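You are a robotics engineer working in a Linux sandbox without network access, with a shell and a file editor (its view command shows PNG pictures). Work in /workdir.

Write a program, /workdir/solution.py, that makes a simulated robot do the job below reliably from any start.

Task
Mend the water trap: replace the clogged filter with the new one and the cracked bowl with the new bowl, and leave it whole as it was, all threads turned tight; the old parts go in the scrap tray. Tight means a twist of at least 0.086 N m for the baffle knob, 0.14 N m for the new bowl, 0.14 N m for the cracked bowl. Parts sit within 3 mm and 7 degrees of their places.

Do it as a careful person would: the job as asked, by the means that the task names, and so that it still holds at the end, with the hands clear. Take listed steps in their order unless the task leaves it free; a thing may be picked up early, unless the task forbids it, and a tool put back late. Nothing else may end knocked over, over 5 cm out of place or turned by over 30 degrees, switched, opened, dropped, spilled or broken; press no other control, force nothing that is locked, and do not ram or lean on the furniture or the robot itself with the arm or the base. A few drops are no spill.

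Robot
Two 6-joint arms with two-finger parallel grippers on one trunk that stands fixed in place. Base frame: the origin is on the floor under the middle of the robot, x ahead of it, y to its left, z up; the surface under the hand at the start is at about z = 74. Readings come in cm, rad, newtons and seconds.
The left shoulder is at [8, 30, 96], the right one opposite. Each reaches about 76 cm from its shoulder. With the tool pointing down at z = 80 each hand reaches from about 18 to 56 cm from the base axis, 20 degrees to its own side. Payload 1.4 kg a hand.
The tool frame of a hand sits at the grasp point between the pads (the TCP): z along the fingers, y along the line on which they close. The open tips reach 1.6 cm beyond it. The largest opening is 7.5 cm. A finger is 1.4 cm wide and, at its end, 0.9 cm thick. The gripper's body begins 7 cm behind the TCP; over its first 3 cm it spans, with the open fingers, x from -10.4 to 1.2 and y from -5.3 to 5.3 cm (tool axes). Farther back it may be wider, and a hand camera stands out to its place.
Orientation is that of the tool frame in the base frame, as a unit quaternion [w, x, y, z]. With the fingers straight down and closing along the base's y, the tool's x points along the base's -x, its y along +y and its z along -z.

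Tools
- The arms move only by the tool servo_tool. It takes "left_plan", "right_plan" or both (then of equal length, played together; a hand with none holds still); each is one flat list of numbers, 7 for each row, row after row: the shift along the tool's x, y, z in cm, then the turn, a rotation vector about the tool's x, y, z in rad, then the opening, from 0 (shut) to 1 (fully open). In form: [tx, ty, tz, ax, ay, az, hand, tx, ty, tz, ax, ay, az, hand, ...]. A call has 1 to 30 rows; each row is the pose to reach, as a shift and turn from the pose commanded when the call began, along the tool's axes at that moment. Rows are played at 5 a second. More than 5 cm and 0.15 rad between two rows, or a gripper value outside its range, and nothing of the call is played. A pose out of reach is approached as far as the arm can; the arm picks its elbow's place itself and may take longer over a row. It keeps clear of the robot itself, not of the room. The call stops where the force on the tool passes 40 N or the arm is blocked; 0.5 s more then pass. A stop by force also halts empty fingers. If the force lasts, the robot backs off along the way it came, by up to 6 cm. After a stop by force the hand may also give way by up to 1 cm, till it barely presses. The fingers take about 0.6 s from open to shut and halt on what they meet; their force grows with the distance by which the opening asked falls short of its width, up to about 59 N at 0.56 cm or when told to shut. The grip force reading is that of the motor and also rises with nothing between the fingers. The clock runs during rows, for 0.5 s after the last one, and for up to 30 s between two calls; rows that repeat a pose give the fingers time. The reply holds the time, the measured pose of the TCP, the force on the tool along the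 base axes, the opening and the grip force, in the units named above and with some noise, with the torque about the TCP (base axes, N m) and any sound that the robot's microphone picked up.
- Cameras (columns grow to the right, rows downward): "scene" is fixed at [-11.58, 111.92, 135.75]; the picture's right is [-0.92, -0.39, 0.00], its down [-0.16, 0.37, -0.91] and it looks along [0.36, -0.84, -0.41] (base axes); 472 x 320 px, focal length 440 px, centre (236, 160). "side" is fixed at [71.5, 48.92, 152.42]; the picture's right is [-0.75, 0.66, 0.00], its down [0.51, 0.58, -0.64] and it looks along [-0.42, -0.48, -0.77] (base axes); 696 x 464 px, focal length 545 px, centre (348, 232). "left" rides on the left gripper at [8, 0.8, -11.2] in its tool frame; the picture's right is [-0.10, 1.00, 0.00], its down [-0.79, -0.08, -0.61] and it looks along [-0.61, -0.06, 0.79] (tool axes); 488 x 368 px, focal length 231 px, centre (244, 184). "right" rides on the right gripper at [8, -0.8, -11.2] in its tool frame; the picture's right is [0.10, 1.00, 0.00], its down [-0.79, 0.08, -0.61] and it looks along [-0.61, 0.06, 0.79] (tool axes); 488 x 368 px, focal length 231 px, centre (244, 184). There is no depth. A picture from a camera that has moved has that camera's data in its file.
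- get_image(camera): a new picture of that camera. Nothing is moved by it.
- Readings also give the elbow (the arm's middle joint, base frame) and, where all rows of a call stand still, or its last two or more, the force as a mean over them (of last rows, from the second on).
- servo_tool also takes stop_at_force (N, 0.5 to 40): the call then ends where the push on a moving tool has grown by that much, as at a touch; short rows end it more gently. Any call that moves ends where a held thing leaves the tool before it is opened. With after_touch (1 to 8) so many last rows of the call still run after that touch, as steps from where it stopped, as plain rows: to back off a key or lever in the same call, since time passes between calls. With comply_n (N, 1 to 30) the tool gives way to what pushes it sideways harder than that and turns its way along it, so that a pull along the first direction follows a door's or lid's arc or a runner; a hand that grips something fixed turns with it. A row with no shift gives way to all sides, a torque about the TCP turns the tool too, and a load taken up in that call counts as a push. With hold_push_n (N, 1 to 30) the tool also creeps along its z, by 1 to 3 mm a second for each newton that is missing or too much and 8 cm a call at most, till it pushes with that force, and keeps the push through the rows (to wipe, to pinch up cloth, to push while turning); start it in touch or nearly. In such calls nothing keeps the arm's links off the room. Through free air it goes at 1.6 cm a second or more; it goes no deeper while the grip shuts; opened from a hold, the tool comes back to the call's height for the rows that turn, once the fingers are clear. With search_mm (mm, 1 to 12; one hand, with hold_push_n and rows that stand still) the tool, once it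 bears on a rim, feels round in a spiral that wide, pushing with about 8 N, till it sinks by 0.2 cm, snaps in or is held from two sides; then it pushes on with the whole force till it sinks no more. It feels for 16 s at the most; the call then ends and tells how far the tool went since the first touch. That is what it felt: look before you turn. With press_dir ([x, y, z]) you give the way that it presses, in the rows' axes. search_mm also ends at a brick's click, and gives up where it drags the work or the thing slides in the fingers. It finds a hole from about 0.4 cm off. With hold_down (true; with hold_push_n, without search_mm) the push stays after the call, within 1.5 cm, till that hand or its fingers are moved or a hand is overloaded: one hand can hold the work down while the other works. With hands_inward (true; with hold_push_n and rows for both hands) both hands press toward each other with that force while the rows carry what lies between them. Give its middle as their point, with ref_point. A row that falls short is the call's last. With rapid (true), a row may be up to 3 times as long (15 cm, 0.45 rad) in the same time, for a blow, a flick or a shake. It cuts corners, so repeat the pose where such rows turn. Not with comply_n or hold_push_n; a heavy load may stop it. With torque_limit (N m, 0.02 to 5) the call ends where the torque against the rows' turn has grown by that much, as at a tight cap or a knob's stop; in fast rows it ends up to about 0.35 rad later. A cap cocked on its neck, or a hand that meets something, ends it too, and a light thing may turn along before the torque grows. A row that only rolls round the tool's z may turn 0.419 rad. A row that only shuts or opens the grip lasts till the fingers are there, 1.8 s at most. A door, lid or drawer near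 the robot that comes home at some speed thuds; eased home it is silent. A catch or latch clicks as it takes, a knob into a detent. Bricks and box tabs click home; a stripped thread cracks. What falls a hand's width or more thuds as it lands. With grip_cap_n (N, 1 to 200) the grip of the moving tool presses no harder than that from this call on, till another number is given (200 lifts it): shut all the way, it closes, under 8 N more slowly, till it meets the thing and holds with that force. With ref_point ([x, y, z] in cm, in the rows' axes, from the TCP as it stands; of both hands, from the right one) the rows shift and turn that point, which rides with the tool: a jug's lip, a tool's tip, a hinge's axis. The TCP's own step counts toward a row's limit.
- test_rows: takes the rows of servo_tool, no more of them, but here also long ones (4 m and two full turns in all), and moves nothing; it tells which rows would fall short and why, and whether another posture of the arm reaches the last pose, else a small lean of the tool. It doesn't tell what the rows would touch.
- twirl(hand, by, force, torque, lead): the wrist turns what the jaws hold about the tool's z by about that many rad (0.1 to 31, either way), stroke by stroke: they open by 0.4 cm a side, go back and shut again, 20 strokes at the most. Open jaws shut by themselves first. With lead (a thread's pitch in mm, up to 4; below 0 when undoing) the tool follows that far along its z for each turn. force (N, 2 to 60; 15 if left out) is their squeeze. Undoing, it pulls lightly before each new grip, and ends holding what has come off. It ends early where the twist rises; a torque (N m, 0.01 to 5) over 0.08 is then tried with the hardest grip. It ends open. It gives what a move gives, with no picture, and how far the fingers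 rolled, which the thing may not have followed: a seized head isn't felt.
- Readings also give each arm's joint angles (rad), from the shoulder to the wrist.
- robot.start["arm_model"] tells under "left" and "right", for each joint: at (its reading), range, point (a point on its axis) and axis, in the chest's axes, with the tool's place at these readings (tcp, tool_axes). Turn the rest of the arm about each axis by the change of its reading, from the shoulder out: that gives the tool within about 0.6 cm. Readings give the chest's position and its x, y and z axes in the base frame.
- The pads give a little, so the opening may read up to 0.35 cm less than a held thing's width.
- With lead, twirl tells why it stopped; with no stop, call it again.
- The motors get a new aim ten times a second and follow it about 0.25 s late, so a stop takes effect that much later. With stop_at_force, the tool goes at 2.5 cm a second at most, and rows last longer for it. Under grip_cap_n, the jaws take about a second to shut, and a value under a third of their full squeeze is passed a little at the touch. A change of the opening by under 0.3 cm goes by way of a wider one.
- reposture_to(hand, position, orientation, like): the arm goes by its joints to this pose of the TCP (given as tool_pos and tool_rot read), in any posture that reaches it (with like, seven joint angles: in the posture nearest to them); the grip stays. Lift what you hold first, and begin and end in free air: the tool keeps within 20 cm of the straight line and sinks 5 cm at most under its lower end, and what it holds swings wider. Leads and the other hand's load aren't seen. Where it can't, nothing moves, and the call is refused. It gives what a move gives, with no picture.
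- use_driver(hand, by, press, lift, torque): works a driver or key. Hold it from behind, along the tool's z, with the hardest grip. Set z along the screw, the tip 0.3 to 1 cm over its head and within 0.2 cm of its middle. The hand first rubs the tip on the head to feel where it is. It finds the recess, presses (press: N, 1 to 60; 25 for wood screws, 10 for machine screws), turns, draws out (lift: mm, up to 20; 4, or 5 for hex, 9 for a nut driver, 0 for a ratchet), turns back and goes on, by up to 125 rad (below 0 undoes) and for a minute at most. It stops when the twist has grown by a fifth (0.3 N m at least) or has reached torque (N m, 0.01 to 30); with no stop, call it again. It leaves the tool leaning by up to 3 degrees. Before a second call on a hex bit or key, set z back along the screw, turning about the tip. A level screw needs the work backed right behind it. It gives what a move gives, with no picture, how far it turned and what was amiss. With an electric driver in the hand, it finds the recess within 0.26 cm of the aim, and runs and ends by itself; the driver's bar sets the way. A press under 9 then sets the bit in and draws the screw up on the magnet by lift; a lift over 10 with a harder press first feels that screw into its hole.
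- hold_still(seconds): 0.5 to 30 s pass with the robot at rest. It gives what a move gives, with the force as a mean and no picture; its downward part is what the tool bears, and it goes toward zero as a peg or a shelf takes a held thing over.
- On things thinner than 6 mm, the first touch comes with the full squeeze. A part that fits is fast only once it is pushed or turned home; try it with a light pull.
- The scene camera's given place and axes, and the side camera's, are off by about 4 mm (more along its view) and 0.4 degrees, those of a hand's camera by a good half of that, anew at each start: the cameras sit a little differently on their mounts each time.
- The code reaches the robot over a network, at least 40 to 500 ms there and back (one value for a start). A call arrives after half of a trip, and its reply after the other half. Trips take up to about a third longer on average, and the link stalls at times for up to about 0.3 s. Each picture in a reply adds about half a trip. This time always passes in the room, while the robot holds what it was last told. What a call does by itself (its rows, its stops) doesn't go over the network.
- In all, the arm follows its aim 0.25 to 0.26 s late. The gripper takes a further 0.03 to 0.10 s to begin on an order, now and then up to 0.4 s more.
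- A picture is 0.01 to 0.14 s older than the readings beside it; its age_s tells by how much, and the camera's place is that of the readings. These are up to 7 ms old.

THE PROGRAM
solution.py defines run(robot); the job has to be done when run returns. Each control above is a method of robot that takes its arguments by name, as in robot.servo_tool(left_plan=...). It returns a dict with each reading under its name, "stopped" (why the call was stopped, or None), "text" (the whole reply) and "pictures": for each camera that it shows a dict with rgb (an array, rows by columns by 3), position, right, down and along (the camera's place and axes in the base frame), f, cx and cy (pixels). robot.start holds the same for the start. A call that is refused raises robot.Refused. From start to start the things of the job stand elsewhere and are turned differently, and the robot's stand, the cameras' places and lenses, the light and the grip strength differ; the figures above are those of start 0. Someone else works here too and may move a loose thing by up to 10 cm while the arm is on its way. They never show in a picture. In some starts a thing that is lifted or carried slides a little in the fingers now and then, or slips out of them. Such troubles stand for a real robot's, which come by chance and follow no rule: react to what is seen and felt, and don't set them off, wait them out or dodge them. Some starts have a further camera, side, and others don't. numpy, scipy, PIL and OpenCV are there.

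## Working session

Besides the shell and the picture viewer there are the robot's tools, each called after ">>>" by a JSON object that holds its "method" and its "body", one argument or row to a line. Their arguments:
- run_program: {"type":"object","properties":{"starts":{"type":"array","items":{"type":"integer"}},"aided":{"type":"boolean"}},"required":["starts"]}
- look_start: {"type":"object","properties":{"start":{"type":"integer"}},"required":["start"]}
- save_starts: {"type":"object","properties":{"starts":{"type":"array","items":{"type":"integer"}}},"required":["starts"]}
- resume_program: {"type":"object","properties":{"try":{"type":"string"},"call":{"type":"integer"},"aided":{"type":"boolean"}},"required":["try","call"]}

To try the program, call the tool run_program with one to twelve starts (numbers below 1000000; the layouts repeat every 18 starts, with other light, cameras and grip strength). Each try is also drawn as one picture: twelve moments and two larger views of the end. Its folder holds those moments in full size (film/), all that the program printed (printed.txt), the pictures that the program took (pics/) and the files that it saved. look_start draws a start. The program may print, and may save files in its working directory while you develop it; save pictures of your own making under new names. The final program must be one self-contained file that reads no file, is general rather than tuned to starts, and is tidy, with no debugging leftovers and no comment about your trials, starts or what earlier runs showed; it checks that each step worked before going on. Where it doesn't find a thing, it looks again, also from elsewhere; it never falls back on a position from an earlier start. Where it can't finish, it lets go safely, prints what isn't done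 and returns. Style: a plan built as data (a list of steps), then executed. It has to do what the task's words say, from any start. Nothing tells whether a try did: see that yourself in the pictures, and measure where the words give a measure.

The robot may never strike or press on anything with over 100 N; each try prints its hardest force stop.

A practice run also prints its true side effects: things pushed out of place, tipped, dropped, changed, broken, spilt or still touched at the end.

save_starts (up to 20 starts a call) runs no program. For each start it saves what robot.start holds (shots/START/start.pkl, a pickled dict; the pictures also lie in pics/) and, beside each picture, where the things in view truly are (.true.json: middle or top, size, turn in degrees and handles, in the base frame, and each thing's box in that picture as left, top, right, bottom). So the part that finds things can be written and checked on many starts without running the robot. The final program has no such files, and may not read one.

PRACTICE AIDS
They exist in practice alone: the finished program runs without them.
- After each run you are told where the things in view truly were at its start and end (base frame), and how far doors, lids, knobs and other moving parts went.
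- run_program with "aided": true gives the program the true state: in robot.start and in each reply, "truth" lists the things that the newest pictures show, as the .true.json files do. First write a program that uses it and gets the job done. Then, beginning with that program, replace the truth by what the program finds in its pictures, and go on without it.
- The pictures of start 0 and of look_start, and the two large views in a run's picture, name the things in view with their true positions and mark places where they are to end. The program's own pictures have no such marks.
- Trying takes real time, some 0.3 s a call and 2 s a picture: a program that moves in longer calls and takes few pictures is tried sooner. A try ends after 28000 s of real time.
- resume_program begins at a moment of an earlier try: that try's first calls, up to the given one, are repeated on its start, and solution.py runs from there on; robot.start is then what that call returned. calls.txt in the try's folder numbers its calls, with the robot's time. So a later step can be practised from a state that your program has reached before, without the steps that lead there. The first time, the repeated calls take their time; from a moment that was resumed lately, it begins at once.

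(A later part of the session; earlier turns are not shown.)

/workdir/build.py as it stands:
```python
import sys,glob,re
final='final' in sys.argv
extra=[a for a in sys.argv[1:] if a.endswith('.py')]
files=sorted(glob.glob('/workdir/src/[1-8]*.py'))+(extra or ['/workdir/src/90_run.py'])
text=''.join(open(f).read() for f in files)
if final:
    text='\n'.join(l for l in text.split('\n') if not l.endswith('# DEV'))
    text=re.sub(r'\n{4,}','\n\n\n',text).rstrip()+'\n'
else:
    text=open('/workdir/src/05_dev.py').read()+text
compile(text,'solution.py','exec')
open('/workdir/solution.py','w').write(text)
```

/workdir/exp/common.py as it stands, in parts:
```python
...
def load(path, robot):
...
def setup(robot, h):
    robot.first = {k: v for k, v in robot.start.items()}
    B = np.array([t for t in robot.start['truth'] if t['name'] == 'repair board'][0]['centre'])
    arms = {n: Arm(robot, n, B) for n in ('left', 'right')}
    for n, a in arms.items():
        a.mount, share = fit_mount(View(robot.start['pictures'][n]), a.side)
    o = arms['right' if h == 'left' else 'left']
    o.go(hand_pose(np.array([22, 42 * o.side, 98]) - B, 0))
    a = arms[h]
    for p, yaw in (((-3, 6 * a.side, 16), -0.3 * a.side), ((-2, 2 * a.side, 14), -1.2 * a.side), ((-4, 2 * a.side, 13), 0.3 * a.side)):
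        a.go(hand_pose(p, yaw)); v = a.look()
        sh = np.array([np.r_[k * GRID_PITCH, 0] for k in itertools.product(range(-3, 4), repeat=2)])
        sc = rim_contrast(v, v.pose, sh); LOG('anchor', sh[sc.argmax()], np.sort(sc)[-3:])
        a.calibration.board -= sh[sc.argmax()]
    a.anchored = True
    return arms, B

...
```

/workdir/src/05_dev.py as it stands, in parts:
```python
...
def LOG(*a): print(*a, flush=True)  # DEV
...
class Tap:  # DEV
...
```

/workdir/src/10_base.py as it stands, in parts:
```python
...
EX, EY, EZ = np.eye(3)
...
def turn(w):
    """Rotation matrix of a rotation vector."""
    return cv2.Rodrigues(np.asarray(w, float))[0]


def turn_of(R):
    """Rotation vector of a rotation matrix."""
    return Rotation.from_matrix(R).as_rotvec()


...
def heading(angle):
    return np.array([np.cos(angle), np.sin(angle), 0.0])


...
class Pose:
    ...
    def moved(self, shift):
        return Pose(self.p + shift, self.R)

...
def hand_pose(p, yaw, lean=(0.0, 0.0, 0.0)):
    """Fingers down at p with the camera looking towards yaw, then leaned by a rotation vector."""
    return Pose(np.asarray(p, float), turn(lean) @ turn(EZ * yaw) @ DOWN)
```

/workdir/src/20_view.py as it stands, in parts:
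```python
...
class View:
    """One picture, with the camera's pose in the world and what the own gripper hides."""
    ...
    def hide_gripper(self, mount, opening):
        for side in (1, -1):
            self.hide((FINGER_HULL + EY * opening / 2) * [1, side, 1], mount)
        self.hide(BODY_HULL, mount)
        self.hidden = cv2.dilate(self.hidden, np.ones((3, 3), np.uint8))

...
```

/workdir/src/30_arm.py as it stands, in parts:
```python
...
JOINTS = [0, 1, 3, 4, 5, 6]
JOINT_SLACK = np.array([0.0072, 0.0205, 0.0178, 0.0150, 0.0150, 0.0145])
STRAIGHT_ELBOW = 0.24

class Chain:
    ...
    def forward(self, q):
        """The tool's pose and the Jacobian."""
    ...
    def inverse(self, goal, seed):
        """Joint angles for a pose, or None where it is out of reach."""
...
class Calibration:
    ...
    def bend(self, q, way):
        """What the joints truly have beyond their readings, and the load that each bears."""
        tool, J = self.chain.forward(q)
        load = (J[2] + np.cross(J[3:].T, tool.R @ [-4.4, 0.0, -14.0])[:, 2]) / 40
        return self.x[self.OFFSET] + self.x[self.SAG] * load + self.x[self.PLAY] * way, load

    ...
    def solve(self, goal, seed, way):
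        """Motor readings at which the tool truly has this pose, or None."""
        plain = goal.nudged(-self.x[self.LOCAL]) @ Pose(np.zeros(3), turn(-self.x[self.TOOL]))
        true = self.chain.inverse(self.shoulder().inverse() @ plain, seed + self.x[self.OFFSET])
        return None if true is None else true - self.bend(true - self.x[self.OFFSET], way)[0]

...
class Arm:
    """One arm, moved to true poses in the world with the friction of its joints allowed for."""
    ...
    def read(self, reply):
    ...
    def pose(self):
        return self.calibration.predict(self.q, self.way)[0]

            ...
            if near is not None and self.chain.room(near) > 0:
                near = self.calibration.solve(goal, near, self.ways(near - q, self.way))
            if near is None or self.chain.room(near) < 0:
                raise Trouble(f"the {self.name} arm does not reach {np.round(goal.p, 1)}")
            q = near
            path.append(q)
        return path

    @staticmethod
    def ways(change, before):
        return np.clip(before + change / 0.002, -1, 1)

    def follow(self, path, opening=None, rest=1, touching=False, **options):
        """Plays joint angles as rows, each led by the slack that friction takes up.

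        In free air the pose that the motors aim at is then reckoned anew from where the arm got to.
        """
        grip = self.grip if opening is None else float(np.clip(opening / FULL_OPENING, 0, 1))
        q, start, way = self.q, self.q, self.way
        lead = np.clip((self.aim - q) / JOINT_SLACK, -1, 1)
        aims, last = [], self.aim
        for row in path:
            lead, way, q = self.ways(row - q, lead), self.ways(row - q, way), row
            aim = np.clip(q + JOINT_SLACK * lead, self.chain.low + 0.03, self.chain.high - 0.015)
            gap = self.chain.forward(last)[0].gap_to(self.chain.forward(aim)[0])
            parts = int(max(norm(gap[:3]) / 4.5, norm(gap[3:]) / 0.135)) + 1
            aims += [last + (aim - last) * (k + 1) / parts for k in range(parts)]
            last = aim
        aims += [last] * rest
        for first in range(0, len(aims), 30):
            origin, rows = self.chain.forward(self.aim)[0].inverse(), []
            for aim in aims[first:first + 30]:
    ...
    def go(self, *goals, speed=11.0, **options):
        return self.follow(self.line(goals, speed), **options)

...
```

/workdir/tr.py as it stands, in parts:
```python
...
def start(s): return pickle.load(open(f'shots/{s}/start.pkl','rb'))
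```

```bash
cd /workdir; cat > lib.py <<'EOF'
import sys,glob,pickle,numpy as np
exec(open('/workdir/src/05_dev.py').read())
for f in sorted(glob.glob('/workdir/src/[1-8]*.py')): exec(compile(open(f).read(),f,'exec'))
def loadall(p):
    out=[]
    with open(p,'rb') as f:
        while True:
            try: out.append(pickle.load(f))
            except EOFError: return out
def view_of(d):
    v=View(dict(rgb=cv2.imdecode(d['jpg'],1),f=d['f'],cx=d['centre'][0],cy=d['centre'][1],position=d['pose'][0],right=d['pose'][1][:,0],down=d['pose'][1][:,1],along=d['pose'][1][:,2]))
    v.tool=Pose(*d['tool']); v.hide_gripper(Pose(*d['mount']),d['width']); v.fixed=d['fixed']; v.d=d
    return v
EOF
cat > fr1.py <<'EOF'
from lib import *
np.set_printoptions(precision=1,suppress=True,linewidth=170)
for run in sys.argv[1:]:
    first=pickle.load(open(run+'/first.pkl','rb')); calls=loadall(run+'/calls.pkl')
    class R: start=first
    for h in ('left','right'):
        a=Arm(R,h,np.zeros(3)); cmd=a.chain.forward(a.q)[0]; aim=a.q.copy(); rows=[]
        for n,name,k,r in calls:
            if h+'_plan' not in k: continue
            row=np.array(k[h+'_plan']).reshape(-1,7)
            cmd=cmd@Pose(row[-1,:3],turn(row[-1,3:6])); a.read(r); aim=a.chain.inverse(cmd,a.q)
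            rows.append((len(row),aim.copy(),a.q.copy(),a.calibration.bend(a.q,0)[1]))
        idx=[i for i,r in enumerate(rows) if r[0]==11 and rows[i+1][0]==4]
        print(run,h)
        for i in idx:
            lag=[1000*(r[1]-r[2]) for r in rows[i-3:i+10]]
            print(' load',np.round(rows[i][3][1:4],2).tolist(),'half',(lag[2]-lag[1])/2,'mid',(lag[2]+lag[1])/2,'creep',lag[2]-lag[3])
        if h=='left' and run==sys.argv[1]:
            i=idx[2]
            for r in rows[i-3:i+10]: print('    ',1000*(r[1]-rows[i][1]),1000*(r[2]-rows[i][2]))
EOF
python3 fr1.py runs/012_start14 runs/012_start9
```

```text
runs/012_start14 left
 load [-0.61, -0.58, 0.0] half [  9.8  15.  -15.8  14.1  17.4  16.1] mid [-0.9 -1.9 -2.4  0.2 -0.9 -1.9] creep [ 1.3 -0.2 -0.3 -0.1  3.   0.3]
 load [-0.81, -0.59, 0.01] half [  9.6  24.7 -22.9  20.8  16.9  16.8] mid [-1.1 -4.7 -3.9  2.  -3.5 -2.5] creep [ 1.1 -0.3 -0.8  0.4  2.5  1.9]
 load [-1.17, -0.62, 0.01] half [  4.   34.  -20.5  19.9  16.2  16.5] mid [ -1.    2.5 -18.6  10.2  -1.6  -0.5] creep [ 0.5  0.7 -1.3  0.4  1.8  2.1]
 load [-1.11, -0.63, 0.0] half [  5.2  30.9 -19.7  16.6  17.7  15.5] mid [ 1.6 -4.  -2.7 -0.1  1.3 -0.2] creep [ 0.5  0.2  0.  -0.1  3.8  3. ]
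 load [-0.69, -0.59, -0.0] half [  6.5  17.1 -18.   16.   14.7  14.4] mid [ 2.8 -1.7 -1.9 -2.5  1.9  3.1] creep [ 0.6  0.6 -1.4  2.   1.6  2. ]
 load [-1.01, -0.61, 0.01] half [  6.3  25.9 -15.3  13.4  18.4  16. ] mid [-0.9 -3.4 -4.7  1.6  1.1 -1.8] creep [ 0.7  0.5 -1.1  0.6  4.7  2. ]
     [ 0.  0. -0.  0.  0.  0.] [ -3.8   7.5 -12.6   7.3  -1.7   0.9]
     [-69.9 -70.1  69.7 -69.9 -70.  -70.1] [-62.5  -2.7  30.  -30.5 -39.4 -39.2]
     [-0. -0.  0. -0.  0.  0.] [-0.5 -0.7  1.3 -0.4 -1.8 -2.1]
     [0. 0. 0. 0. 0. 0.] [0. 0. 0. 0. 0. 0.]
     [ 5.  5. -5.  5.  5.  5.] [ -0.1  13.9 -21.4  19.1   0.1   5. ]
     [ 7.  7. -7.  7.  7.  7.] [  0.6  14.8 -22.7  20.    0.5   4.9]
     [-15.  -15.   14.9 -15.  -15.  -15. ] [ -5.8  16.3 -26.9  18.1  -1.7   2.9]
     [-25.  -25.   24.9 -24.9 -25.  -25. ] [-11.7  15.9 -16.9  15.7  -2.4   2.8]
     [-35.  -35.   34.8 -34.9 -35.  -35.1] [-22.5  16.3  -3.5  -0.4  -8.4  -7.2]
     [-39.9 -40.   39.8 -39.9 -40.  -40.1] [-26.9  15.7  -0.2  -1.   -8.7 -11.1]
     [-44.9 -45.   44.8 -44.9 -45.  -45.1] [-31.3  15.6  -0.5  -3.3 -13.9 -18. ]
     [-49.9 -50.   49.8 -49.9 -50.  -50.1] [-40.4  14.3   3.1 -11.9 -23.8 -21. ]
     [-54.9 -55.1  54.8 -54.9 -55.  -55.1] [-44.   14.2   3.5 -11.3 -27.6 -28.1]
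runs/012_start14 right
 load [-0.63, -0.59, 0.0] half [  8.4  14.6 -17.   16.7  17.2  17.6] mid [ 0.2  1.7 -3.5 -0.1 -2.5  3.1] creep [ 2.6  2.7 -2.1  3.2  2.6  7.1]
 load [-0.81, -0.59, 0.01] half [  4.7  20.5 -19.1  17.5  16.4  17.7] mid [ 1.1  0.2 -2.8 -2.8 -1.7  1.9] creep [ 0.6  0.9 -1.5  1.7  1.8  2.1]
 load [-1.16, -0.62, 0.01] half [  1.6  26.2 -10.1  11.8  16.   15.1] mid [ 0.5 -0.8 -8.9  2.  -1.1 -1.6] creep [ 0.6 -0.2  1.   0.1  3.8  1.1]
 load [-1.11, -0.63, 0.0] half [  3.3  29.3 -17.3  16.9  16.6  16.8] mid [-0.8 -5.5 -2.2 -2.1  0.2 -1. ] creep [ 0.4  1.1 -2.   3.4  2.   0.9]
 load [-0.69, -0.6, -0.0] half [  5.5  19.2 -18.3  16.4  17.7  16.2] mid [-0.  -2.3 -5.   1.1  1.3  1.1] creep [ 0.4  0.5 -1.7  1.9  1.2  3. ]
 load [-1.02, -0.62, 0.01] half [  4.5  26.6 -17.2  16.3  16.3  16.4] mid [-1.1 -2.3 -1.9  1.6 -1.9 -0. ] creep [ 0.3  0.6 -1.1  0.5  1.9  0. ]
runs/012_start9 leftTraceback (most recent call last):
  File "/workdir/fr1.py", line 17, in <module>
    print(' load',np.round(rows[i][3][1:4],2).tolist(),'half',(lag[2]-lag[1])/2,'mid',(lag[2]+lag[1])/2,'creep',lag[2]-lag[3])
                                                               ~~~^^^
IndexError: list index out of range
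```

```bash
cd /workdir; python3 - <<'EOF'
s=open('fr1.py').read()
s=s.replace("rows[i+1][0]==4]","i+9<len(rows) and [x[0] for x in rows[i-3:i]]==[4,4,4]]")
s=s.replace("""        if h=='left' and run==sys.argv[1]:
            i=idx[2]
""","""        for i in (idx[0],idx[5]) if h=='left' and run==sys.argv[1] else []:
            print()
""")
open('fr1.py','w').write(s)
EOF
python3 fr1.py runs/012_start14 runs/012_start9 | sed -n '8,35p;43,80p'
```

```text
     [-0. -0. -0.  0. -0.  0.] [ 0.1 -0.2 -0.3  0.  -2.1 -2. ]
     [-69.9 -70.   70.2 -70.4 -70.3 -70. ] [-51.5 -39.9  38.9 -42.1 -38.6 -38.1]
     [-0. -0. -0.  0. -0.  0.] [-1.3  0.2  0.3  0.1 -3.  -0.3]
     [0. 0. 0. 0. 0. 0.] [0. 0. 0. 0. 0. 0.]
     [ 5.  5. -5.  5.  5.  5.] [ 0.1  0.5 -1.1  0.3 -0.1  0. ]
     [ 7.  7. -7.  7.  7.  7.] [ 5.7 10.9 -4.9  5.2  2.5  7.1]
     [-14.9 -15.1  15.1 -15.1 -15.  -15. ] [-1.8  8.7 -4.4  2.  -0.2  5. ]
     [-25.  -25.   25.1 -25.1 -25.1 -25. ] [-5.4  7.5 -4.   1.4  0.3  4.9]
     [-34.9 -35.   35.1 -35.2 -35.1 -35. ] [-16.4   1.4  -2.5  -2.8  -3.7  -7.1]
     [-39.9 -40.   40.1 -40.2 -40.2 -40. ] [-26.1  -6.9   6.1 -11.  -13.9 -10. ]
     [-44.9 -45.   45.1 -45.2 -45.2 -45. ] [-28.1 -13.9  14.  -18.1 -17.9 -15. ]
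     [-49.9 -50.   50.2 -50.3 -50.2 -50. ] [-29.6 -17.2  18.1 -24.7 -21.3 -20.9]
     [-54.9 -55.   55.2 -55.3 -55.2 -55. ] [-33.5 -16.7  20.5 -27.8 -22.6 -24.1]

     [-0. -0.  0. -0. -0.  0.] [-4.4 -2.5  6.7 -3.9  0.1 -4. ]
     [-69.8 -70.5  70.9 -70.6 -70.2 -70. ] [-57.9 -19.3  41.4 -44.4 -38.1 -40. ]
     [-0. -0.  0. -0.  0.  0.] [-0.7 -0.5  1.1 -0.6 -4.7 -2. ]
     [0. 0. 0. 0. 0. 0.] [0. 0. 0. 0. 0. 0.]
     [ 5.   5.  -5.1  5.   5.   5. ] [ 0.8  0.  -0.2 -0.2  0.5 -0.1]
     [ 7.   7.1 -7.1  7.1  7.   7. ] [ 2.8  1.5 -1.5  4.8  9.1  7. ]
     [-15.  -15.2  15.3 -15.2 -15.1 -15. ] [-3.3  1.4 -1.6  0.8  5.7  5.1]
     [-24.9 -25.2  25.3 -25.2 -25.1 -25. ] [-9.4  1.4 -1.5  0.9  4.1  3. ]
     [-34.9 -35.3  35.5 -35.3 -35.1 -35. ] [-21.3   0.    3.7  -4.4  -5.9  -6. ]
     [-39.9 -40.3  40.5 -40.4 -40.1 -40. ] [-23.4  -0.3   8.1  -9.7  -5.8 -11. ]
     [-44.9 -45.3  45.6 -45.4 -45.1 -45. ] [-30.6  -0.1  10.7 -12.3 -14.7 -21.1]
     [-49.9 -50.4  50.6 -50.5 -50.2 -50. ] [-36.9  -2.2  26.4 -23.5 -20.  -25. ]
     [-54.9 -55.4  55.7 -55.5 -55.2 -55. ] [-42.6  -1.7  25.8 -29.5 -25.7 -33. ]
runs/012_start9 left
 load [-0.61, -0.56, 0.01] half [  7.1  20.4 -19.   12.8  17.5  13.8] mid [ 1.4 -1.3 -4.1  2.5 -0.9  3.1] creep [ 1.6  6.2 -4.3  5.6  3.3  2.9]
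 load [-0.81, -0.59, 0.01] half [  5.6  19.5 -15.3  10.7  16.4  15.3] mid [ 0.7 -3.  -2.5 -0.3 -1.8  0.9] creep [ 0.3  1.  -1.9  1.3 -0.1  1.1]
 load [-1.16, -0.62, 0.01] half [  3.1  39.7 -24.7  19.9  17.3  14. ] mid [  1.7  -0.6 -11.    7.4   1.6   4.2] creep [0.6 1.1 0.5 4.4 4.8 2.1]
 load [-1.11, -0.63, -0.0] half [  3.5  27.9 -14.1  10.9  17.2  13.9] mid [ 0.5 -1.3 -5.5  4.8  2.2  1.4] creep [ 0.4  0.1 -0.3 -0.4  1.9 -0.1]
 load [-0.69, -0.59, -0.0] half [  7.   20.8 -20.   13.6  16.4  15.9] mid [ 2.2 -1.9 -2.2  1.8  2.3  1.9] creep [ 0.4  4.1 -5.5  6.5  0.8 -0.1]
 load [-1.02, -0.61, 0.01] half [  3.7  27.5 -14.5  11.8  14.   15. ] mid [ 1.8 -2.6 -2.2 -0.9 -0.3  1.7] creep [ 0.2  0.3 -0.5  0.4  1.9  2. ]
runs/012_start9 right
 load [-0.64, -0.59, 0.0] half [  8.9  17.3 -20.   14.4  17.2  12.8] mid [ 0.7 -4.6 -1.1 -0.8 -3.2  1.5] creep [ 0.7  0.4 -1.6  2.   1.5  3.1]
 load [-0.8, -0.59, 0.01] half [  7.2  21.9 -19.5  14.2  17.   11.5] mid [-0.4 -1.7 -4.8 -0.1 -4.4  2.9] creep [ 0.6  0.5 -1.4  1.3  1.7  4.2]
 load [-1.16, -0.62, 0.01] half [  4.7  33.9 -25.   18.6  17.3  13.8] mid [  0.9   0.1 -18.3   8.5  -2.7   1.6] creep [ 0.1  0.3 -1.   0.5  1.   0. ]
 load [-1.12, -0.63, 0.0] half [  3.8  28.7 -16.8  13.4  15.6  14. ] mid [ 0.3 -1.1 -8.7  0.8 -1.  -0.1] creep [ 0.6  0.6 -1.1  0.7  3.   1.9]
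 load [-0.69, -0.59, -0.0] half [  8.5  20.  -22.7  16.9  17.9  14.7] mid [-0.4 -0.4 -2.  -3.2 -3.5 -0.3] creep [-0.7  0.2 -3.2  2.6  0.4  3.9]
 load [-1.01, -0.61, 0.01] half [  7.5  29.4 -18.2  14.   17.4  15.8] mid [ 0.7  0.5 -9.7  3.3 -1.2  2.1] creep [ 0.4  1.5 -2.3  2.   1.8  2. ]
```

```bash
cd /workdir; cat > fr2.py <<'EOF'
from lib import *
np.set_printoptions(precision=2,suppress=True,linewidth=170)
for run in sys.argv[1:]:
    first=pickle.load(open(run+'/first.pkl','rb')); calls=loadall(run+'/calls.pkl')
    class R: start=first
    for h in ('left','right'):
        a=Arm(R,h,np.zeros(3)); cmd=a.chain.forward(a.q)[0]; aim=a.q.copy(); rows=[]
        for n,name,k,r in calls:
            if h+'_plan' not in k: continue
            row=np.array(k[h+'_plan']).reshape(-1,7)
            cmd=cmd@Pose(row[-1,:3],turn(row[-1,3:6])); a.read(r); aim=a.chain.inverse(cmd,a.q)
            J=a.chain.forward(a.q)[1]; tau=J.T@np.r_[np.array(r[h+'_ft_force'])/100,r[h+'_ft_torque']]
            rows.append((len(row),aim.copy(),a.q.copy(),tau,r))
        idx=[i for i,r in enumerate(rows) if r[0]==11 and i+9<len(rows) and [x[0] for x in rows[i-3:i]]==[4,4,4]]
        print(run,h)
        for i in idx:
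            L=np.array([r[1]-r[2] for r in rows[i-3:i+10]]); T=np.array([r[3] for r in rows[i-3:i+10]])
            print('  K',np.array([np.polyfit(L[:,j],T[:,j],1)[0] for j in range(6)]),'tau half',(T[[0,2,3,5]].mean(0)-T[[1,11,12]].mean(0))/2, 'q',rows[i][2])
        if h=='left' and run==sys.argv[1]:
            i=idx[5]
            for r in rows[i-3:i+10]: print('    ',np.round(1000*(r[1]-r[2]),0),r[3],r[4]['left_joint angles'],r[4]['left_tool_pos'])
EOF
python3 fr2.py runs/012_start14 runs/012_start9
```

```text
runs/012_start14 left
  K [-17.52  21.07 -72.9   49.02   7.63  -6.56] tau half [-0.17  0.37  1.28  0.75  0.13 -0.1 ] q [0.34 0.04 2.15 0.96 1.58 0.01]
  K [ -8.47  18.99 -71.77  53.29   7.23 -14.55] tau half [-0.05  0.42  1.48  1.    0.1  -0.23] q [0.72 0.34 1.8  1.03 1.61 1.12]
  K [-28.    31.04 -85.67  84.07   2.08  -5.52] tau half [-0.17  0.97  1.85  1.68  0.03 -0.08] q [0.63 0.97 0.78 1.42 1.58 0.01]
  K [-57.31  31.45 -98.71  84.46  -1.95  15.83] tau half [-0.48  0.87  1.91  1.57 -0.03  0.26] q [ 1.02  0.82  1.03  1.3   1.61 -1.6 ]
  K [-47.46  19.9  -77.11  53.     9.21   6.47] tau half [-0.48  0.4   1.35  0.85  0.14  0.11] q [ 0.36  0.15  2.01  0.97  1.57 -1.55]
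  K [-26.99  21.59 -88.17  71.76   5.53 -10.28] tau half [-0.27  0.57  1.68  1.28  0.11 -0.17] q [0.5  0.65 1.33 1.19 1.59 0.31]
     [  9.  24. -26.  18.  15.  16.] [-0.22  0.6   1.83  1.41  0.12 -0.18] [0.497, 0.649, 0.0, 1.333, 1.19, 1.593, 0.307] [38.82, 11.11, 88.83]
     [ -7. -29.  11. -12. -17. -18.] [ 0.12 -0.49 -1.61 -1.25 -0.06  0.16] [0.443, 0.632, 0.0, 1.368, 1.15, 1.555, 0.271] [39.63, 12.43, 88.59]
     [  5.  22. -20.  15.  20.  14.] [-0.05  0.52  1.75  1.39  0.05 -0.14] [0.501, 0.651, 0.0, 1.328, 1.194, 1.588, 0.309] [38.77, 10.88, 88.89]
     [  5.  22. -19.  14.  15.  12.] [-0.46  0.59  1.76  1.39  0.18 -0.21] [0.501, 0.651, 0.0, 1.326, 1.194, 1.593, 0.311] [38.8, 10.91, 88.89]
     [  9.  27. -24.  20.  19.  17.] [-0.12  0.21  1.04  0.91  0.04 -0.15] [0.503, 0.651, 0.0, 1.326, 1.194, 1.593, 0.311] [38.8, 10.89, 88.89]
     [  9.  27. -25.  17.  13.  12.] [-0.34  1.31  2.25  1.36  0.12 -0.18] [0.504, 0.653, 0.0, 1.325, 1.199, 1.602, 0.318] [38.74, 10.96, 88.88]
     [-7.  5. -2. -2. -6. -8.] [ 0.77 -0.16 -0.36 -0.23 -0.32  0.16] [0.497, 0.653, 0.0, 1.326, 1.196, 1.599, 0.316] [38.92, 11.07, 88.87]
     [-11.  -5.   8. -12. -14. -16.] [ 0.01 -0.18 -0.44 -0.31 -0.    0.09] [0.492, 0.653, 0.0, 1.326, 1.196, 1.597, 0.314] [39.02, 11.26, 88.87]
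     [ -9. -13.  13. -16. -14. -17.] [ 0.49 -0.25 -0.92 -0.72 -0.18  0.11] [0.48, 0.651, 0.0, 1.33, 1.19, 1.587, 0.305] [39.16, 11.55, 88.8]
     [-12. -18.  13. -16. -19. -17.] [ 0.15 -0.98 -1.76 -1.09 -0.07  0.13] [0.478, 0.651, 0.0, 1.335, 1.185, 1.587, 0.3] [39.21, 11.64, 88.7]
     [-10. -23.  16. -19. -16. -12.] [-0.08 -0.36 -1.53 -1.28  0.03  0.12] [0.471, 0.651, 0.0, 1.337, 1.182, 1.578, 0.29] [39.27, 11.8, 88.64]
     [ -8. -26.   5. -12. -15. -13.] [ 0.11 -0.33 -1.3  -1.05 -0.05  0.13] [0.464, 0.649, 0.0, 1.353, 1.171, 1.573, 0.286] [39.2, 12.02, 88.35]
     [ -8. -32.  11. -12. -15. -10.] [ 0.57 -0.33 -1.47 -1.24 -0.21  0.19] [0.459, 0.649, 0.0, 1.353, 1.166, 1.567, 0.278] [39.41, 12.09, 88.32]
runs/012_start14 right
  K [-13.94  20.98 -68.67  47.82   4.06  -5.56] tau half [-0.09  0.36  1.27  0.76  0.04 -0.09] q [0.34 0.06 2.12 0.96 1.59 0.04]
  K [ -2.8   24.43 -88.24  65.11   7.28 -13.7 ] tau half [ 0.01  0.53  1.55  0.98  0.1  -0.25] q [0.72 0.34 1.79 1.04 1.59 1.11]
  K [-40.65  37.69 -97.42 102.45   0.89  -5.02] tau half [-0.03  1.05  1.94  1.71 -0.05 -0.07] q [0.63 0.96 0.79 1.42 1.62 0.01]
  K [-83.53  28.62 -93.2   77.15   1.92  12.69] tau half [-0.56  0.65  1.5   1.27  0.06  0.2 ] q [ 1.02  0.82  1.02  1.3   1.59 -1.61]
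  K [-44.82  22.33 -75.92  53.15   2.3    7.46] tau half [-0.44  0.44  1.44  0.88  0.07  0.14] q [ 0.36  0.15  2.02  0.97  1.59 -1.56]
  K [  1.35  19.57 -91.01  77.89  -1.22  -7.12] tau half [ 0.14  0.52  1.58  1.22 -0.06 -0.1 ] q [0.5  0.66 1.32 1.19 1.57 0.3 ]
runs/012_start9 left
  K [-16.55  16.23 -67.29  60.55   3.65  -4.58] tau half [-0.11  0.26  1.13  0.74  0.04 -0.06] q [0.32 0.08 2.16 0.96 1.59 0.01]
  K [ -8.59  16.82 -72.78  67.12   4.83 -12.92] tau half [-0.05  0.34  1.3   0.91  0.08 -0.21] q [0.72 0.34 1.79 1.05 1.61 1.12]
  K [  9.84  16.8  -54.72  65.76  -3.11  -3.22] tau half [-0.01  0.62  1.53  1.52 -0.03 -0.05] q [0.63 0.95 0.8  1.42 1.58 0.01]
  K [-61.49  25.61 -85.58  77.31  -0.73  13.47] tau half [-0.51  0.66  1.42  1.17  0.03  0.2 ] q [ 1.02  0.82  1.02  1.3   1.6  -1.61]
  K [-44.37  20.98 -74.92  65.95   3.5    7.93] tau half [-0.36  0.46  1.45  0.91  0.06  0.13] q [ 0.36  0.14  2.02  0.98  1.57 -1.54]
  K [-13.55  20.22 -82.87  71.74   3.5   -8.64] tau half [-0.15  0.48  1.37  1.04  0.06 -0.13] q [0.5  0.65 1.32 1.2  1.61 0.31]
runs/012_start9 right
  K [-19.98  18.47 -64.07  49.53   7.16  -6.05] tau half [-0.17  0.36  1.21  0.72  0.1  -0.07] q [0.34 0.08 2.11 0.96 1.58 0.05]
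  K [-10.12  14.52 -68.44  65.06   6.52 -18.05] tau half [-0.02  0.29  1.27  0.91  0.07 -0.21] q [0.72 0.33 1.8  1.04 1.6  1.12]
  K [-20.34  25.45 -71.71  83.26   1.81  -4.57] tau half [-0.19  0.64  1.56  1.55  0.03 -0.06] q [0.63 0.96 0.79 1.42 1.58 0.01]
  K [ -56.36   27.53 -101.52  110.77   -2.67   17.  ] tau half [-0.63  0.76  1.75  1.49  0.03  0.25] q [ 1.02  0.83  1.01  1.31  1.61 -1.6 ]
  K [-33.79  22.52 -75.83  60.29   2.31   8.58] tau half [-0.33  0.42  1.33  0.81  0.04  0.12] q [ 0.36  0.14  2.02  0.97  1.57 -1.55]
  K [ -8.01  20.57 -85.56  84.04   0.83  -8.55] tau half [-0.    0.6   1.58  1.17 -0.   -0.12] q [0.5  0.65 1.33 1.19 1.59 0.31]
```

```bash
cd /workdir; python3 - <<'EOF'
s=open('src/30_arm.py').read()
s=s.replace("JOINT_SLACK = np.array([0.0072, 0.0205, 0.0178, 0.0150, 0.0150, 0.0145])\n","")
s=s.replace("""    @staticmethod
    def ways(""","""    def slack(self, q):
        \"\"\"By how much each joint trails its aim while it slides; the shoulder's friction grows with its load.\"\"\"
        load = abs(self.calibration.bend(q, 0.0)[1][1])
        return np.array([0.0072, 0.0045 + 0.021 * load, 0.0172, 0.0145, 0.0155, 0.0145])

    @staticmethod
    def ways(""")
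s=s.replace("lead = np.clip((self.aim - q) / JOINT_SLACK, -1, 1)","slack = self.slack(q)\n        lead = np.clip((self.aim - q) / slack, -1, 1)")
s=s.replace("            aim = np.clip(q + JOINT_SLACK * lead","            slack = self.slack(q)\n            aim = np.clip(q + slack * lead")
s=s.replace("JOINT_SLACK","slack")
open('src/30_arm.py','w').write(s)
EOF
cat > exp/e6.py <<'EOF'

def raw(a, aims, rest=1):
    origin, rows = a.chain.forward(a.aim)[0].inverse(), []
    for aim in list(aims) + [aims[-1]] * rest:
        step = origin @ a.chain.forward(aim)[0]
        rows += [*step.p, *turn_of(step.R), 1.0]
    a.read(a.robot.servo_tool(**{a.name + '_plan': [float(v) for v in rows]}))
    a.aim = aims[-1]

def run(robot):
    robot = Tap(robot); pickle.dump({k: v for k, v in robot.start.items() if k != 'pictures'}, open('first.pkl', 'wb'))
    B = np.array([40.0, 0, 75]); rng = np.random.default_rng(1)
    arms = {n: Arm(robot, n, B) for n in ('left', 'right')}
    arms['right'].go(hand_pose(np.array([22, -42, 98]) - B, 0))
    a = arms['left']; a.calibration.x[12:18] = 0
    for r, bear in ((33, 0.1), (44, 0.0)):
        p = a.shoulder + r * heading(bear); p[2] = 8
        def err(g): return np.round(10 * turn(-EZ * bear) @ (a.pose.p - g.p), 1).tolist()
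        for trial in range(12):
            mode = 'CDS'[trial % 3]
            a.go(hand_pose(p + EZ * 4 + rng.normal(size=3) * [3, 3, 0], bear)); a.go(hand_pose(p + EZ * 3, bear))
            g = hand_pose(p, bear); a.go(g, speed=5); out = [err(g)]
            if mode == 'C':
                lag = a.slack(a.q)[3:5]; s = np.array([1.0, 1.0])
                for k in range(3):
                    J = a.chain.forward(a.q)[1][:2, 3:5]
                    want = a.q[3:5] + np.linalg.solve(J, (g.p - a.pose.p)[:2])
                    base = a.aim.copy(); base[0] = a.q[0]
                    aims = []
                    for d in (-0.06, -0.06, -0.03, -0.012, -0.003, 0):
                        x = base.copy(); x[3:5] = want + s * (lag + d); aims.append(x)
                    raw(a, aims, 2); lag = 0.4 * lag + 0.6 * s * (a.aim - a.q)[3:5]; out.append(err(g))
            elif mode == 'D':
                for k in range(3):
                    want = a.calibration.solve(g, a.q, a.way); sl = a.slack(a.q) * [1.3, 1, -1, 1, 1, 1]
                    if k == 0: off = np.zeros(6)
                    else: off += 0.6 * (want - a.q)
                    aims = [want + off + sl * amp * sg for amp, sg in zip(np.repeat(np.linspace(1.8, 0.7, 10), 2), np.tile([1, 1, -1, -1], 5))] + [want + off]
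                    raw(a, aims, 1); out.append(err(g))
                a.aim = a.q.copy()
            else:
                for k in range(3):
                    a.go(g, speed=4); out.append(err(g))
            g2 = g.moved(-EZ * 0.5); here = a.pose
            a.go(here.moved(-EZ * 0.5), speed=1.5)
            LOG(mode, r, out, 'drift', err(here))
EOF
python3 build.py exp/common.py exp/e6.py
```

```text
(no output)
```

>>> {"method": "run_program", "body": {
  "starts": [9],
  "aided": true
}}

```text
start 9: the program ran to its end; ended at 431 s after 169 calls; force stops 0; side effects: none; picture: runs/013_start9/film.png
truly, at the start (base frame, cm): new filter middle [40.9, 6.5, 76.2], turned 25.0 degrees; new bowl middle [38.8, -4.4, 78.6], turned 83.0 degrees; cracked bowl middle [30.5, -3.5, 81.6], turned -90.0 degrees; scrap tray top [31.0, -18.0, 75.4], turned -90.0 degrees; scrap tray middle [31.0, -18.0, 76.2], turned -90.0 degrees; water trap head middle [30.1, -3.5, 78.7], turned -90.0 degrees; repair board middle [35.5, -5.0, 75.0], turned -90.0 degrees; trap leaflet middle [65.5, -5.1, 87.3], turned -90.0 degrees
truly, at the end (base frame, cm): new filter middle [40.9, 6.5, 76.2], turned 25.0 degrees; new bowl middle [38.8, -4.4, 78.6], turned 83.0 degrees; cracked bowl middle [30.5, -3.5, 81.6], turned -90.0 degrees; scrap tray top [31.0, -18.0, 75.4], turned -90.0 degrees; scrap tray middle [31.0, -18.0, 76.2], turned -90.0 degrees; trap leaflet middle [65.5, -5.1, 87.3], turned -90.0 degrees; repair board middle [35.5, -5.0, 75.0], turned -90.0 degrees; water trap head middle [30.1, -3.5, 78.7], turned -90.0 degrees
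-3.7, 0.2, 0.6], [-1.3, 0.3, -0.3], [-0.1, -0.1, -0.9]] drift [-0.4, 0.0, -5.3]
D 33 [[0.4, 2.0, -0.2], [-0.9, 0.1, 0.2], [1.4, 0.4, 1.0], [-0.5, -0.0, -0.7]] drift [0.6, 0.2, -4.5]
S 33 [[-2.1, 0.9, -0.9], [-0.1, -0.4, -0.5], [1.0, 0.4, 1.9], [-0.3, -0.2, -2.1]] drift [0.5, 0.2, -5.3]
C 33 [[0.3, 0.3, 1.3], [-2.7, 0.4, 0.4], [-1.7, 0.3, -0.3], [-0.3, 0.2, -1.1]] drift [-0.8, 0.2, -5.0]
D 33 [[-1.4, 0.1, -1.4], [0.3, -0.9, 1.5], [-1.3, -0.1, -0.8], [-0.8, -0.6, -0.8]] drift [2.2, 0.3, -4.0]
S 33 [[1.8, -0.8, 1.3], [-1.3, 1.2, -1.9], [-0.1, -1.0, 2.0], [-1.1, 0.0, -1.8]] drift [1.4, -0.2, -3.7]
C 33 [[1.4, -1.2, -1.1], [-1.5, 0.0, -0.5], [-2.7, 0.2, -0.8], [-0.3, -0.3, -2.1]] drift [0.8, 0.0, -3.4]
D 33 [[0.8, 0.6, 2.0], [0.6, 0.8, 1.7], [-1.9, -0.1, 0.2], [0.3, 0.6, 0.3]] drift [0.6, -0.6, -6.2]
S 33 [[1.5, -1.1, -1.4], [-2.9, 0.5, -0.2], [2.8, -0.6, -0.1], [-2.7, 0.5, -0.6]] drift [1.9, -0.2, -5.4]
C 33 [[-1.5, 1.6, 0.3], [-4.4, -0.9, -2.6], [-1.4, -0.8, -3.4], [-0.6, -0.3, -3.7]] drift [-0.9, -0.4, -4.3]
D 33 [[-0.2, -0.9, 1.0], [0.0, -1.4, 0.6], [0.3, -0.7, -1.3], [1.6, -1.3, 0.8]] drift [-1.3, -0.2, -5.4]
S 33 [[-1.1, -0.2, 1.1], [0.0, 0.6, 2.3], [0.7, -0.7, -1.4], [-0.6, -0.1, 1.5]] drift [3.8, 0.3, -5.0]
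C 44 [[2.0, -0.9, -1.3], [-4.2, -0.6, -6.3], [-3.0, -0.1, -7.4], [-0.4, -0.2, -7.8]] drift [-0.5, -0.0, -5.2]
D 44 [[-5.0, -3.5, -7.6], [1.2, -0.8, 3.1], [0.1, -0.6, -2.1], [1.7, -0.5, 2.9]] drift [-0.6, 0.5, -7.2]
S 44 [[-1.5, -3.5, -2.7], [1.1, 1.1, 1.9], [-0.4, -0.9, -0.6], [-2.1, 1.0, -2.1]] drift [-0.1, -0.2, -5.0]
C 44 [[2.0, 1.0, 0.9], [-4.5, -2.3, -2.5], [-1.3, -0.9, -3.6], [-1.3, -0.4, -3.8]] drift [-0.4, -0.2, -4.2]
D 44 [[-0.6, 2.6, -3.7], [-0.6, -0.2, -0.3], [1.1, 0.6, 0.7], [-3.4, 0.4, -5.6]] drift [-0.6, -0.3, -2.8]
S 44 [[1.0, 2.5, -1.3], [-2.1, -1.0, -2.7], [1.6, -0.2, 1.1], [-1.6, 0.3, -0.1]] drift [1.6, 0.5, -5.3]
C 44 [[-2.0, -1.4, -4.3], [-2.4, 2.4, -4.7], [-0.0, 1.2, -5.7], [-2.6, 0.4, -6.6]] drift [1.5, 0.6, -4.1]
D 44 [[-0.6, -1.2, -0.8], [1.0, 1.2, 1.2], [-1.0, 0.4, -3.3], [-2.1, 0.3, -0.6]] drift [1.8, 0.9, -5.1]
S 44 [[-1.1, 1.1, -4.2], [2.6, -0.3, 7.9], [-0.1, 1.2, -3.1], [-2.1, -0.2, -2.2]] drift [-0.8, -0.5, -6.7]
C 44 [[0.6, 1.1, 1.5], [-5.9, 0.7, -0.7], [-1.1, 0.1, -3.0], [-0.3, 0.4, -4.3]] drift [-0.4, -0.2, -5.9]
D 44 [[-0.0, 3.2, -0.3], [0.3, -0.6, -0.3], [0.9, 0.3, 1.1], [-1.9, 0.1, -1.6]] drift [0.1, 0.4, -5.6]
S 44 [[1.0, 5.2, 2.9], [-1.4, -3.5, -2.5], [-2.4, 2.5, -0.4], [6.0, -1.3, 4.1]] drift [-3.7, -0.1, -9.5]
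```

```bash
cd /workdir; sort runs/013_start9/printed.txt
```

```text
C 33 [[-1.5, 1.6, 0.3], [-4.4, -0.9, -2.6], [-1.4, -0.8, -3.4], [-0.6, -0.3, -3.7]] drift [-0.9, -0.4, -4.3]
C 33 [[0.3, 0.3, 1.3], [-2.7, 0.4, 0.4], [-1.7, 0.3, -0.3], [-0.3, 0.2, -1.1]] drift [-0.8, 0.2, -5.0]
C 33 [[1.4, -1.2, -1.1], [-1.5, 0.0, -0.5], [-2.7, 0.2, -0.8], [-0.3, -0.3, -2.1]] drift [0.8, 0.0, -3.4]
C 33 [[1.4, 2.0, 1.5], [-3.7, 0.2, 0.6], [-1.3, 0.3, -0.3], [-0.1, -0.1, -0.9]] drift [-0.4, 0.0, -5.3]
C 44 [[-2.0, -1.4, -4.3], [-2.4, 2.4, -4.7], [-0.0, 1.2, -5.7], [-2.6, 0.4, -6.6]] drift [1.5, 0.6, -4.1]
C 44 [[0.6, 1.1, 1.5], [-5.9, 0.7, -0.7], [-1.1, 0.1, -3.0], [-0.3, 0.4, -4.3]] drift [-0.4, -0.2, -5.9]
C 44 [[2.0, -0.9, -1.3], [-4.2, -0.6, -6.3], [-3.0, -0.1, -7.4], [-0.4, -0.2, -7.8]] drift [-0.5, -0.0, -5.2]
C 44 [[2.0, 1.0, 0.9], [-4.5, -2.3, -2.5], [-1.3, -0.9, -3.6], [-1.3, -0.4, -3.8]] drift [-0.4, -0.2, -4.2]
D 33 [[-0.2, -0.9, 1.0], [0.0, -1.4, 0.6], [0.3, -0.7, -1.3], [1.6, -1.3, 0.8]] drift [-1.3, -0.2, -5.4]
D 33 [[-1.4, 0.1, -1.4], [0.3, -0.9, 1.5], [-1.3, -0.1, -0.8], [-0.8, -0.6, -0.8]] drift [2.2, 0.3, -4.0]
D 33 [[0.4, 2.0, -0.2], [-0.9, 0.1, 0.2], [1.4, 0.4, 1.0], [-0.5, -0.0, -0.7]] drift [0.6, 0.2, -4.5]
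D 33 [[0.8, 0.6, 2.0], [0.6, 0.8, 1.7], [-1.9, -0.1, 0.2], [0.3, 0.6, 0.3]] drift [0.6, -0.6, -6.2]
D 44 [[-0.0, 3.2, -0.3], [0.3, -0.6, -0.3], [0.9, 0.3, 1.1], [-1.9, 0.1, -1.6]] drift [0.1, 0.4, -5.6]
D 44 [[-0.6, -1.2, -0.8], [1.0, 1.2, 1.2], [-1.0, 0.4, -3.3], [-2.1, 0.3, -0.6]] drift [1.8, 0.9, -5.1]
D 44 [[-0.6, 2.6, -3.7], [-0.6, -0.2, -0.3], [1.1, 0.6, 0.7], [-3.4, 0.4, -5.6]] drift [-0.6, -0.3, -2.8]
D 44 [[-5.0, -3.5, -7.6], [1.2, -0.8, 3.1], [0.1, -0.6, -2.1], [1.7, -0.5, 2.9]] drift [-0.6, 0.5, -7.2]
S 33 [[-1.1, -0.2, 1.1], [0.0, 0.6, 2.3], [0.7, -0.7, -1.4], [-0.6, -0.1, 1.5]] drift [3.8, 0.3, -5.0]
S 33 [[-2.1, 0.9, -0.9], [-0.1, -0.4, -0.5], [1.0, 0.4, 1.9], [-0.3, -0.2, -2.1]] drift [0.5, 0.2, -5.3]
S 33 [[1.5, -1.1, -1.4], [-2.9, 0.5, -0.2], [2.8, -0.6, -0.1], [-2.7, 0.5, -0.6]] drift [1.9, -0.2, -5.4]
S 33 [[1.8, -0.8, 1.3], [-1.3, 1.2, -1.9], [-0.1, -1.0, 2.0], [-1.1, 0.0, -1.8]] drift [1.4, -0.2, -3.7]
S 44 [[-1.1, 1.1, -4.2], [2.6, -0.3, 7.9], [-0.1, 1.2, -3.1], [-2.1, -0.2, -2.2]] drift [-0.8, -0.5, -6.7]
S 44 [[-1.5, -3.5, -2.7], [1.1, 1.1, 1.9], [-0.4, -0.9, -0.6], [-2.1, 1.0, -2.1]] drift [-0.1, -0.2, -5.0]
S 44 [[1.0, 2.5, -1.3], [-2.1, -1.0, -2.7], [1.6, -0.2, 1.1], [-1.6, 0.3, -0.1]] drift [1.6, 0.5, -5.3]
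S 44 [[1.0, 5.2, 2.9], [-1.4, -3.5, -2.5], [-2.4, 2.5, -0.4], [6.0, -1.3, 4.1]] drift [-3.7, -0.1, -9.5]
```

```bash
cd /workdir; python3 - <<'EOF'
s=open('exp/e6.py').read()
i=s.index("        for trial in range(12)")
s=s[:i]+'''        LOG(a.chain.points)
        for trial in range(12):
            mode = 'CDE'[trial % 3]
            a.go(hand_pose(p + EZ * 3 + rng.normal(size=3) * [1, 1, 0], bear))
            g = hand_pose(p, bear); a.go(g, speed=5); out = [err(g)]
            raw(a, [a.q.copy()], 1); out.append(err(g))
            lag = a.slack(a.q)[3:5]; s = np.array([1.0, 1.0]); base = a.aim.copy(); q0 = a.q.copy()
            for k in range(3):
                J = a.chain.forward(a.q)[1][:2, 3:5]
                d = np.linalg.solve(J, (g.p - a.pose.p)[:2]); want = a.q[3:5] + d
                aims = []
                if mode == 'C':
                    for dd in (-0.05, -0.05, -0.02, -0.006, 0, 0, 0):
                        x = base.copy(); x[3:5] = want + s * (lag + dd); aims.append(x)
                    x = base.copy(); x[3:5] = want; aims.append(x)
                    raw(a, aims, 0); lag = lag + s * (want - a.q[3:5]) * (1.0 if k == 0 else 0.6)
                elif mode == 'D':
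                    for dd in (0, 0, 0):
                        x = base.copy(); x[3:5] = want + np.sign(d) * lag * (np.abs(d) > 0.0015); aims.append(x)
                    x = base.copy(); x[3:5] = want; aims.append(x)
                    raw(a, aims, 0)
                else:
                    if k == 0: off = np.zeros(2)
                    else: off += 0.7 * d
                    for amp, sg in zip(np.repeat(np.linspace(1.9, 0.8, 8), 2), np.tile([1, 1, -1, -1], 4)):
                        x = base.copy(); x[3:5] = want + off + sg * amp * lag; aims.append(x)
                    x = base.copy(); x[3:5] = want + off; aims.append(x)
                    raw(a, aims, 0)
                out.append(err(g)[:2])
            big = np.round(1000 * (a.q - q0)[:3], 1).tolist()
            here = a.pose; J = a.chain.forward(a.q)[1]; d = -0.6 / J[2, 1]; base = a.aim.copy(); sl = a.slack(a.q)[1]; aims = []
            for t in (0.2, 0.4, 0.6, 0.8, 1.0):
                x = base.copy(); x[1] += np.sign(d) * sl + d * t; aims.append(x)
            raw(a, aims, 1)
            dz = a.pose.p[2] - here.p[2]
            LOG(mode, r, out, 'big', big, 'dz %.1f' % (10 * dz), 'drift', err(here.moved(J[:3, 1] * dz / J[2, 1]))[:2])
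'''
open('exp/e6.py','w').write(s)
EOF
python3 build.py exp/common.py exp/e6.py
```

```text
(no output)
```

>>> {"method": "run_program", "body": {
  "starts": [9],
  "aided": true
}}

```text
start 9: the program ran to its end; ended at 407 s after 169 calls; force stops 0; side effects: none; picture: runs/014_start9/film.png
truly, at the start (base frame, cm): new filter middle [40.9, 6.5, 76.2], turned 25.0 degrees; new bowl middle [38.8, -4.4, 78.6], turned 83.0 degrees; cracked bowl middle [30.5, -3.5, 81.6], turned -90.0 degrees; scrap tray top [31.0, -18.0, 75.4], turned -90.0 degrees; scrap tray middle [31.0, -18.0, 76.2], turned -90.0 degrees; water trap head middle [30.1, -3.5, 78.7], turned -90.0 degrees; repair board middle [35.5, -5.0, 75.0], turned -90.0 degrees; trap leaflet middle [65.5, -5.1, 87.3], turned -90.0 degrees
truly, at the end (base frame, cm): new filter middle [40.9, 6.5, 76.2], turned 25.0 degrees; new bowl middle [38.8, -4.4, 78.6], turned 83.0 degrees; cracked bowl middle [30.5, -3.5, 81.6], turned -90.0 degrees; scrap tray top [31.0, -18.0, 75.4], turned -90.0 degrees; scrap tray middle [31.0, -18.0, 76.2], turned -90.0 degrees; trap leaflet middle [65.5, -5.1, 87.3], turned -90.0 degrees; repair board middle [35.5, -5.0, 75.0], turned -90.0 degrees; water trap head middle [30.1, -3.5, 78.7], turned -90.0 degrees
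6, 1.8, -3.4], [-1.0, 0.1, -2.5], [-1.8, 0.7], [-0.1, -0.3], [0.2, 1.3]] big [-2.8, -0.1, -1.4] dz -5.9 drift [-0.0, -0.4]
D 33 [[-0.2, -0.2, -4.2], [-1.4, 0.9, -3.8], [-1.0, 1.3], [-0.7, 1.0], [-0.5, 0.8]] big [-1.4, -0.0, -2.3] dz -5.5 drift [-0.2, 0.5]
E 33 [[3.4, 1.4, 2.9], [3.1, 0.4, 3.5], [-1.2, 0.6], [1.2, 1.0], [0.2, -0.6]] big [-0.5, -0.5, -0.0] dz -5.8 drift [-0.4, 0.1]
C 33 [[-1.1, -2.1, -3.3], [-1.3, -0.5, -2.3], [0.3, -0.2], [-0.5, 0.2], [-1.8, 0.0]] big [0.6, -0.8, 0.5] dz -3.9 drift [0.2, -0.2]
D 33 [[0.5, 1.2, -1.1], [0.1, 0.9, -1.6], [-0.0, 1.0], [0.5, 0.4], [0.2, -0.6]] big [1.1, -0.1, -1.1] dz -4.6 drift [0.4, -0.3]
E 33 [[1.2, -1.7, -1.9], [0.8, -0.3, -2.6], [-0.6, -1.2], [0.3, 1.1], [-0.1, 0.8]] big [1.1, -1.3, 0.4] dz -3.6 drift [-0.3, 0.3]
[[  5.98  30.    91.9 ]
 [  7.48  28.68  95.99]
 [ 11.49  25.14 121.84]
 [ 30.26   8.64 125.29]
 [ 33.24   6.02 117.9 ]
 [ 30.28   8.62 114.36]]
C 44 [[-3.4, 2.2, -5.2], [-0.8, 1.1, -2.7], [1.1, -0.0], [0.8, 0.8], [-0.7, 0.1]] big [0.3, -1.8, -5.1] dz -6.9 drift [0.2, 0.4]
D 44 [[1.5, 1.7, -1.6], [0.6, 1.2, -0.8], [-0.0, 0.3], [0.1, -0.4], [0.4, -0.2]] big [0.3, 0.4, -3.5] dz -5.5 drift [-0.2, 0.1]
E 44 [[0.3, 1.0, -2.7], [-0.2, -0.4, -1.6], [-1.9, -0.3], [0.4, 0.5], [0.7, -0.6]] big [-0.3, 1.3, -4.4] dz -6.8 drift [-0.8, 0.4]
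C 44 [[-0.6, 0.8, -2.7], [-0.7, 0.1, -1.7], [0.8, -1.1], [1.9, -0.1], [-0.4, -0.8]] big [1.4, 0.0, -8.1] dz -7.1 drift [-0.3, 0.4]
D 44 [[-3.5, -1.0, -7.3], [-3.9, -0.7, -7.3], [0.7, -0.9], [-0.4, -0.7], [-0.3, -0.6]] big [1.2, -0.2, -0.4] dz -5.7 drift [0.5, 0.4]
E 44 [[-1.4, -1.6, 0.4], [-0.7, -1.0, 4.7], [-1.1, -1.0], [-2.8, 0.8], [0.4, -1.3]] big [-0.1, -0.1, -0.4] dz -10.6 drift [-0.6, 0.4]
C 44 [[-0.4, 1.7, -3.4], [-0.7, 0.1, -4.1], [-0.6, -1.6], [-1.4, -0.0], [0.6, -0.1]] big [1.0, -1.2, -3.0] dz -6.2 drift [-0.4, 0.1]
D 44 [[-0.5, 2.3, -2.6], [-0.8, 0.7, -1.1], [0.1, 0.2], [0.6, -0.4], [-0.6, 0.2]] big [-1.3, 0.1, -1.8] dz -9.5 drift [-0.4, 0.1]
E 44 [[-1.1, -0.4, -3.7], [-1.8, 0.1, -2.3], [-0.5, -0.2], [-1.2, -0.1], [-2.1, -1.7]] big [2.1, -0.5, -14.3] dz -5.9 drift [0.2, 0.9]
C 44 [[3.6, -1.5, -0.2], [4.2, -0.8, 0.9], [-2.7, -0.0], [-0.4, 0.1], [-0.0, -0.3]] big [-1.0, -0.1, 0.3] dz -4.5 drift [-0.9, 0.1]
D 44 [[2.2, -2.3, -0.0], [1.4, -1.8, 1.1], [-2.0, 0.2], [-1.6, 0.0], [-1.3, 0.4]] big [0.3, -0.0, -0.3] dz -13.0 drift [-0.1, 0.2]
E 44 [[-2.7, -1.6, -4.9], [-3.3, -0.6, -5.0], [1.5, 0.7], [-2.0, 0.1], [1.4, -0.3]] big [-0.9, -0.1, -5.3] dz -5.9 drift [-0.2, -0.5]
```

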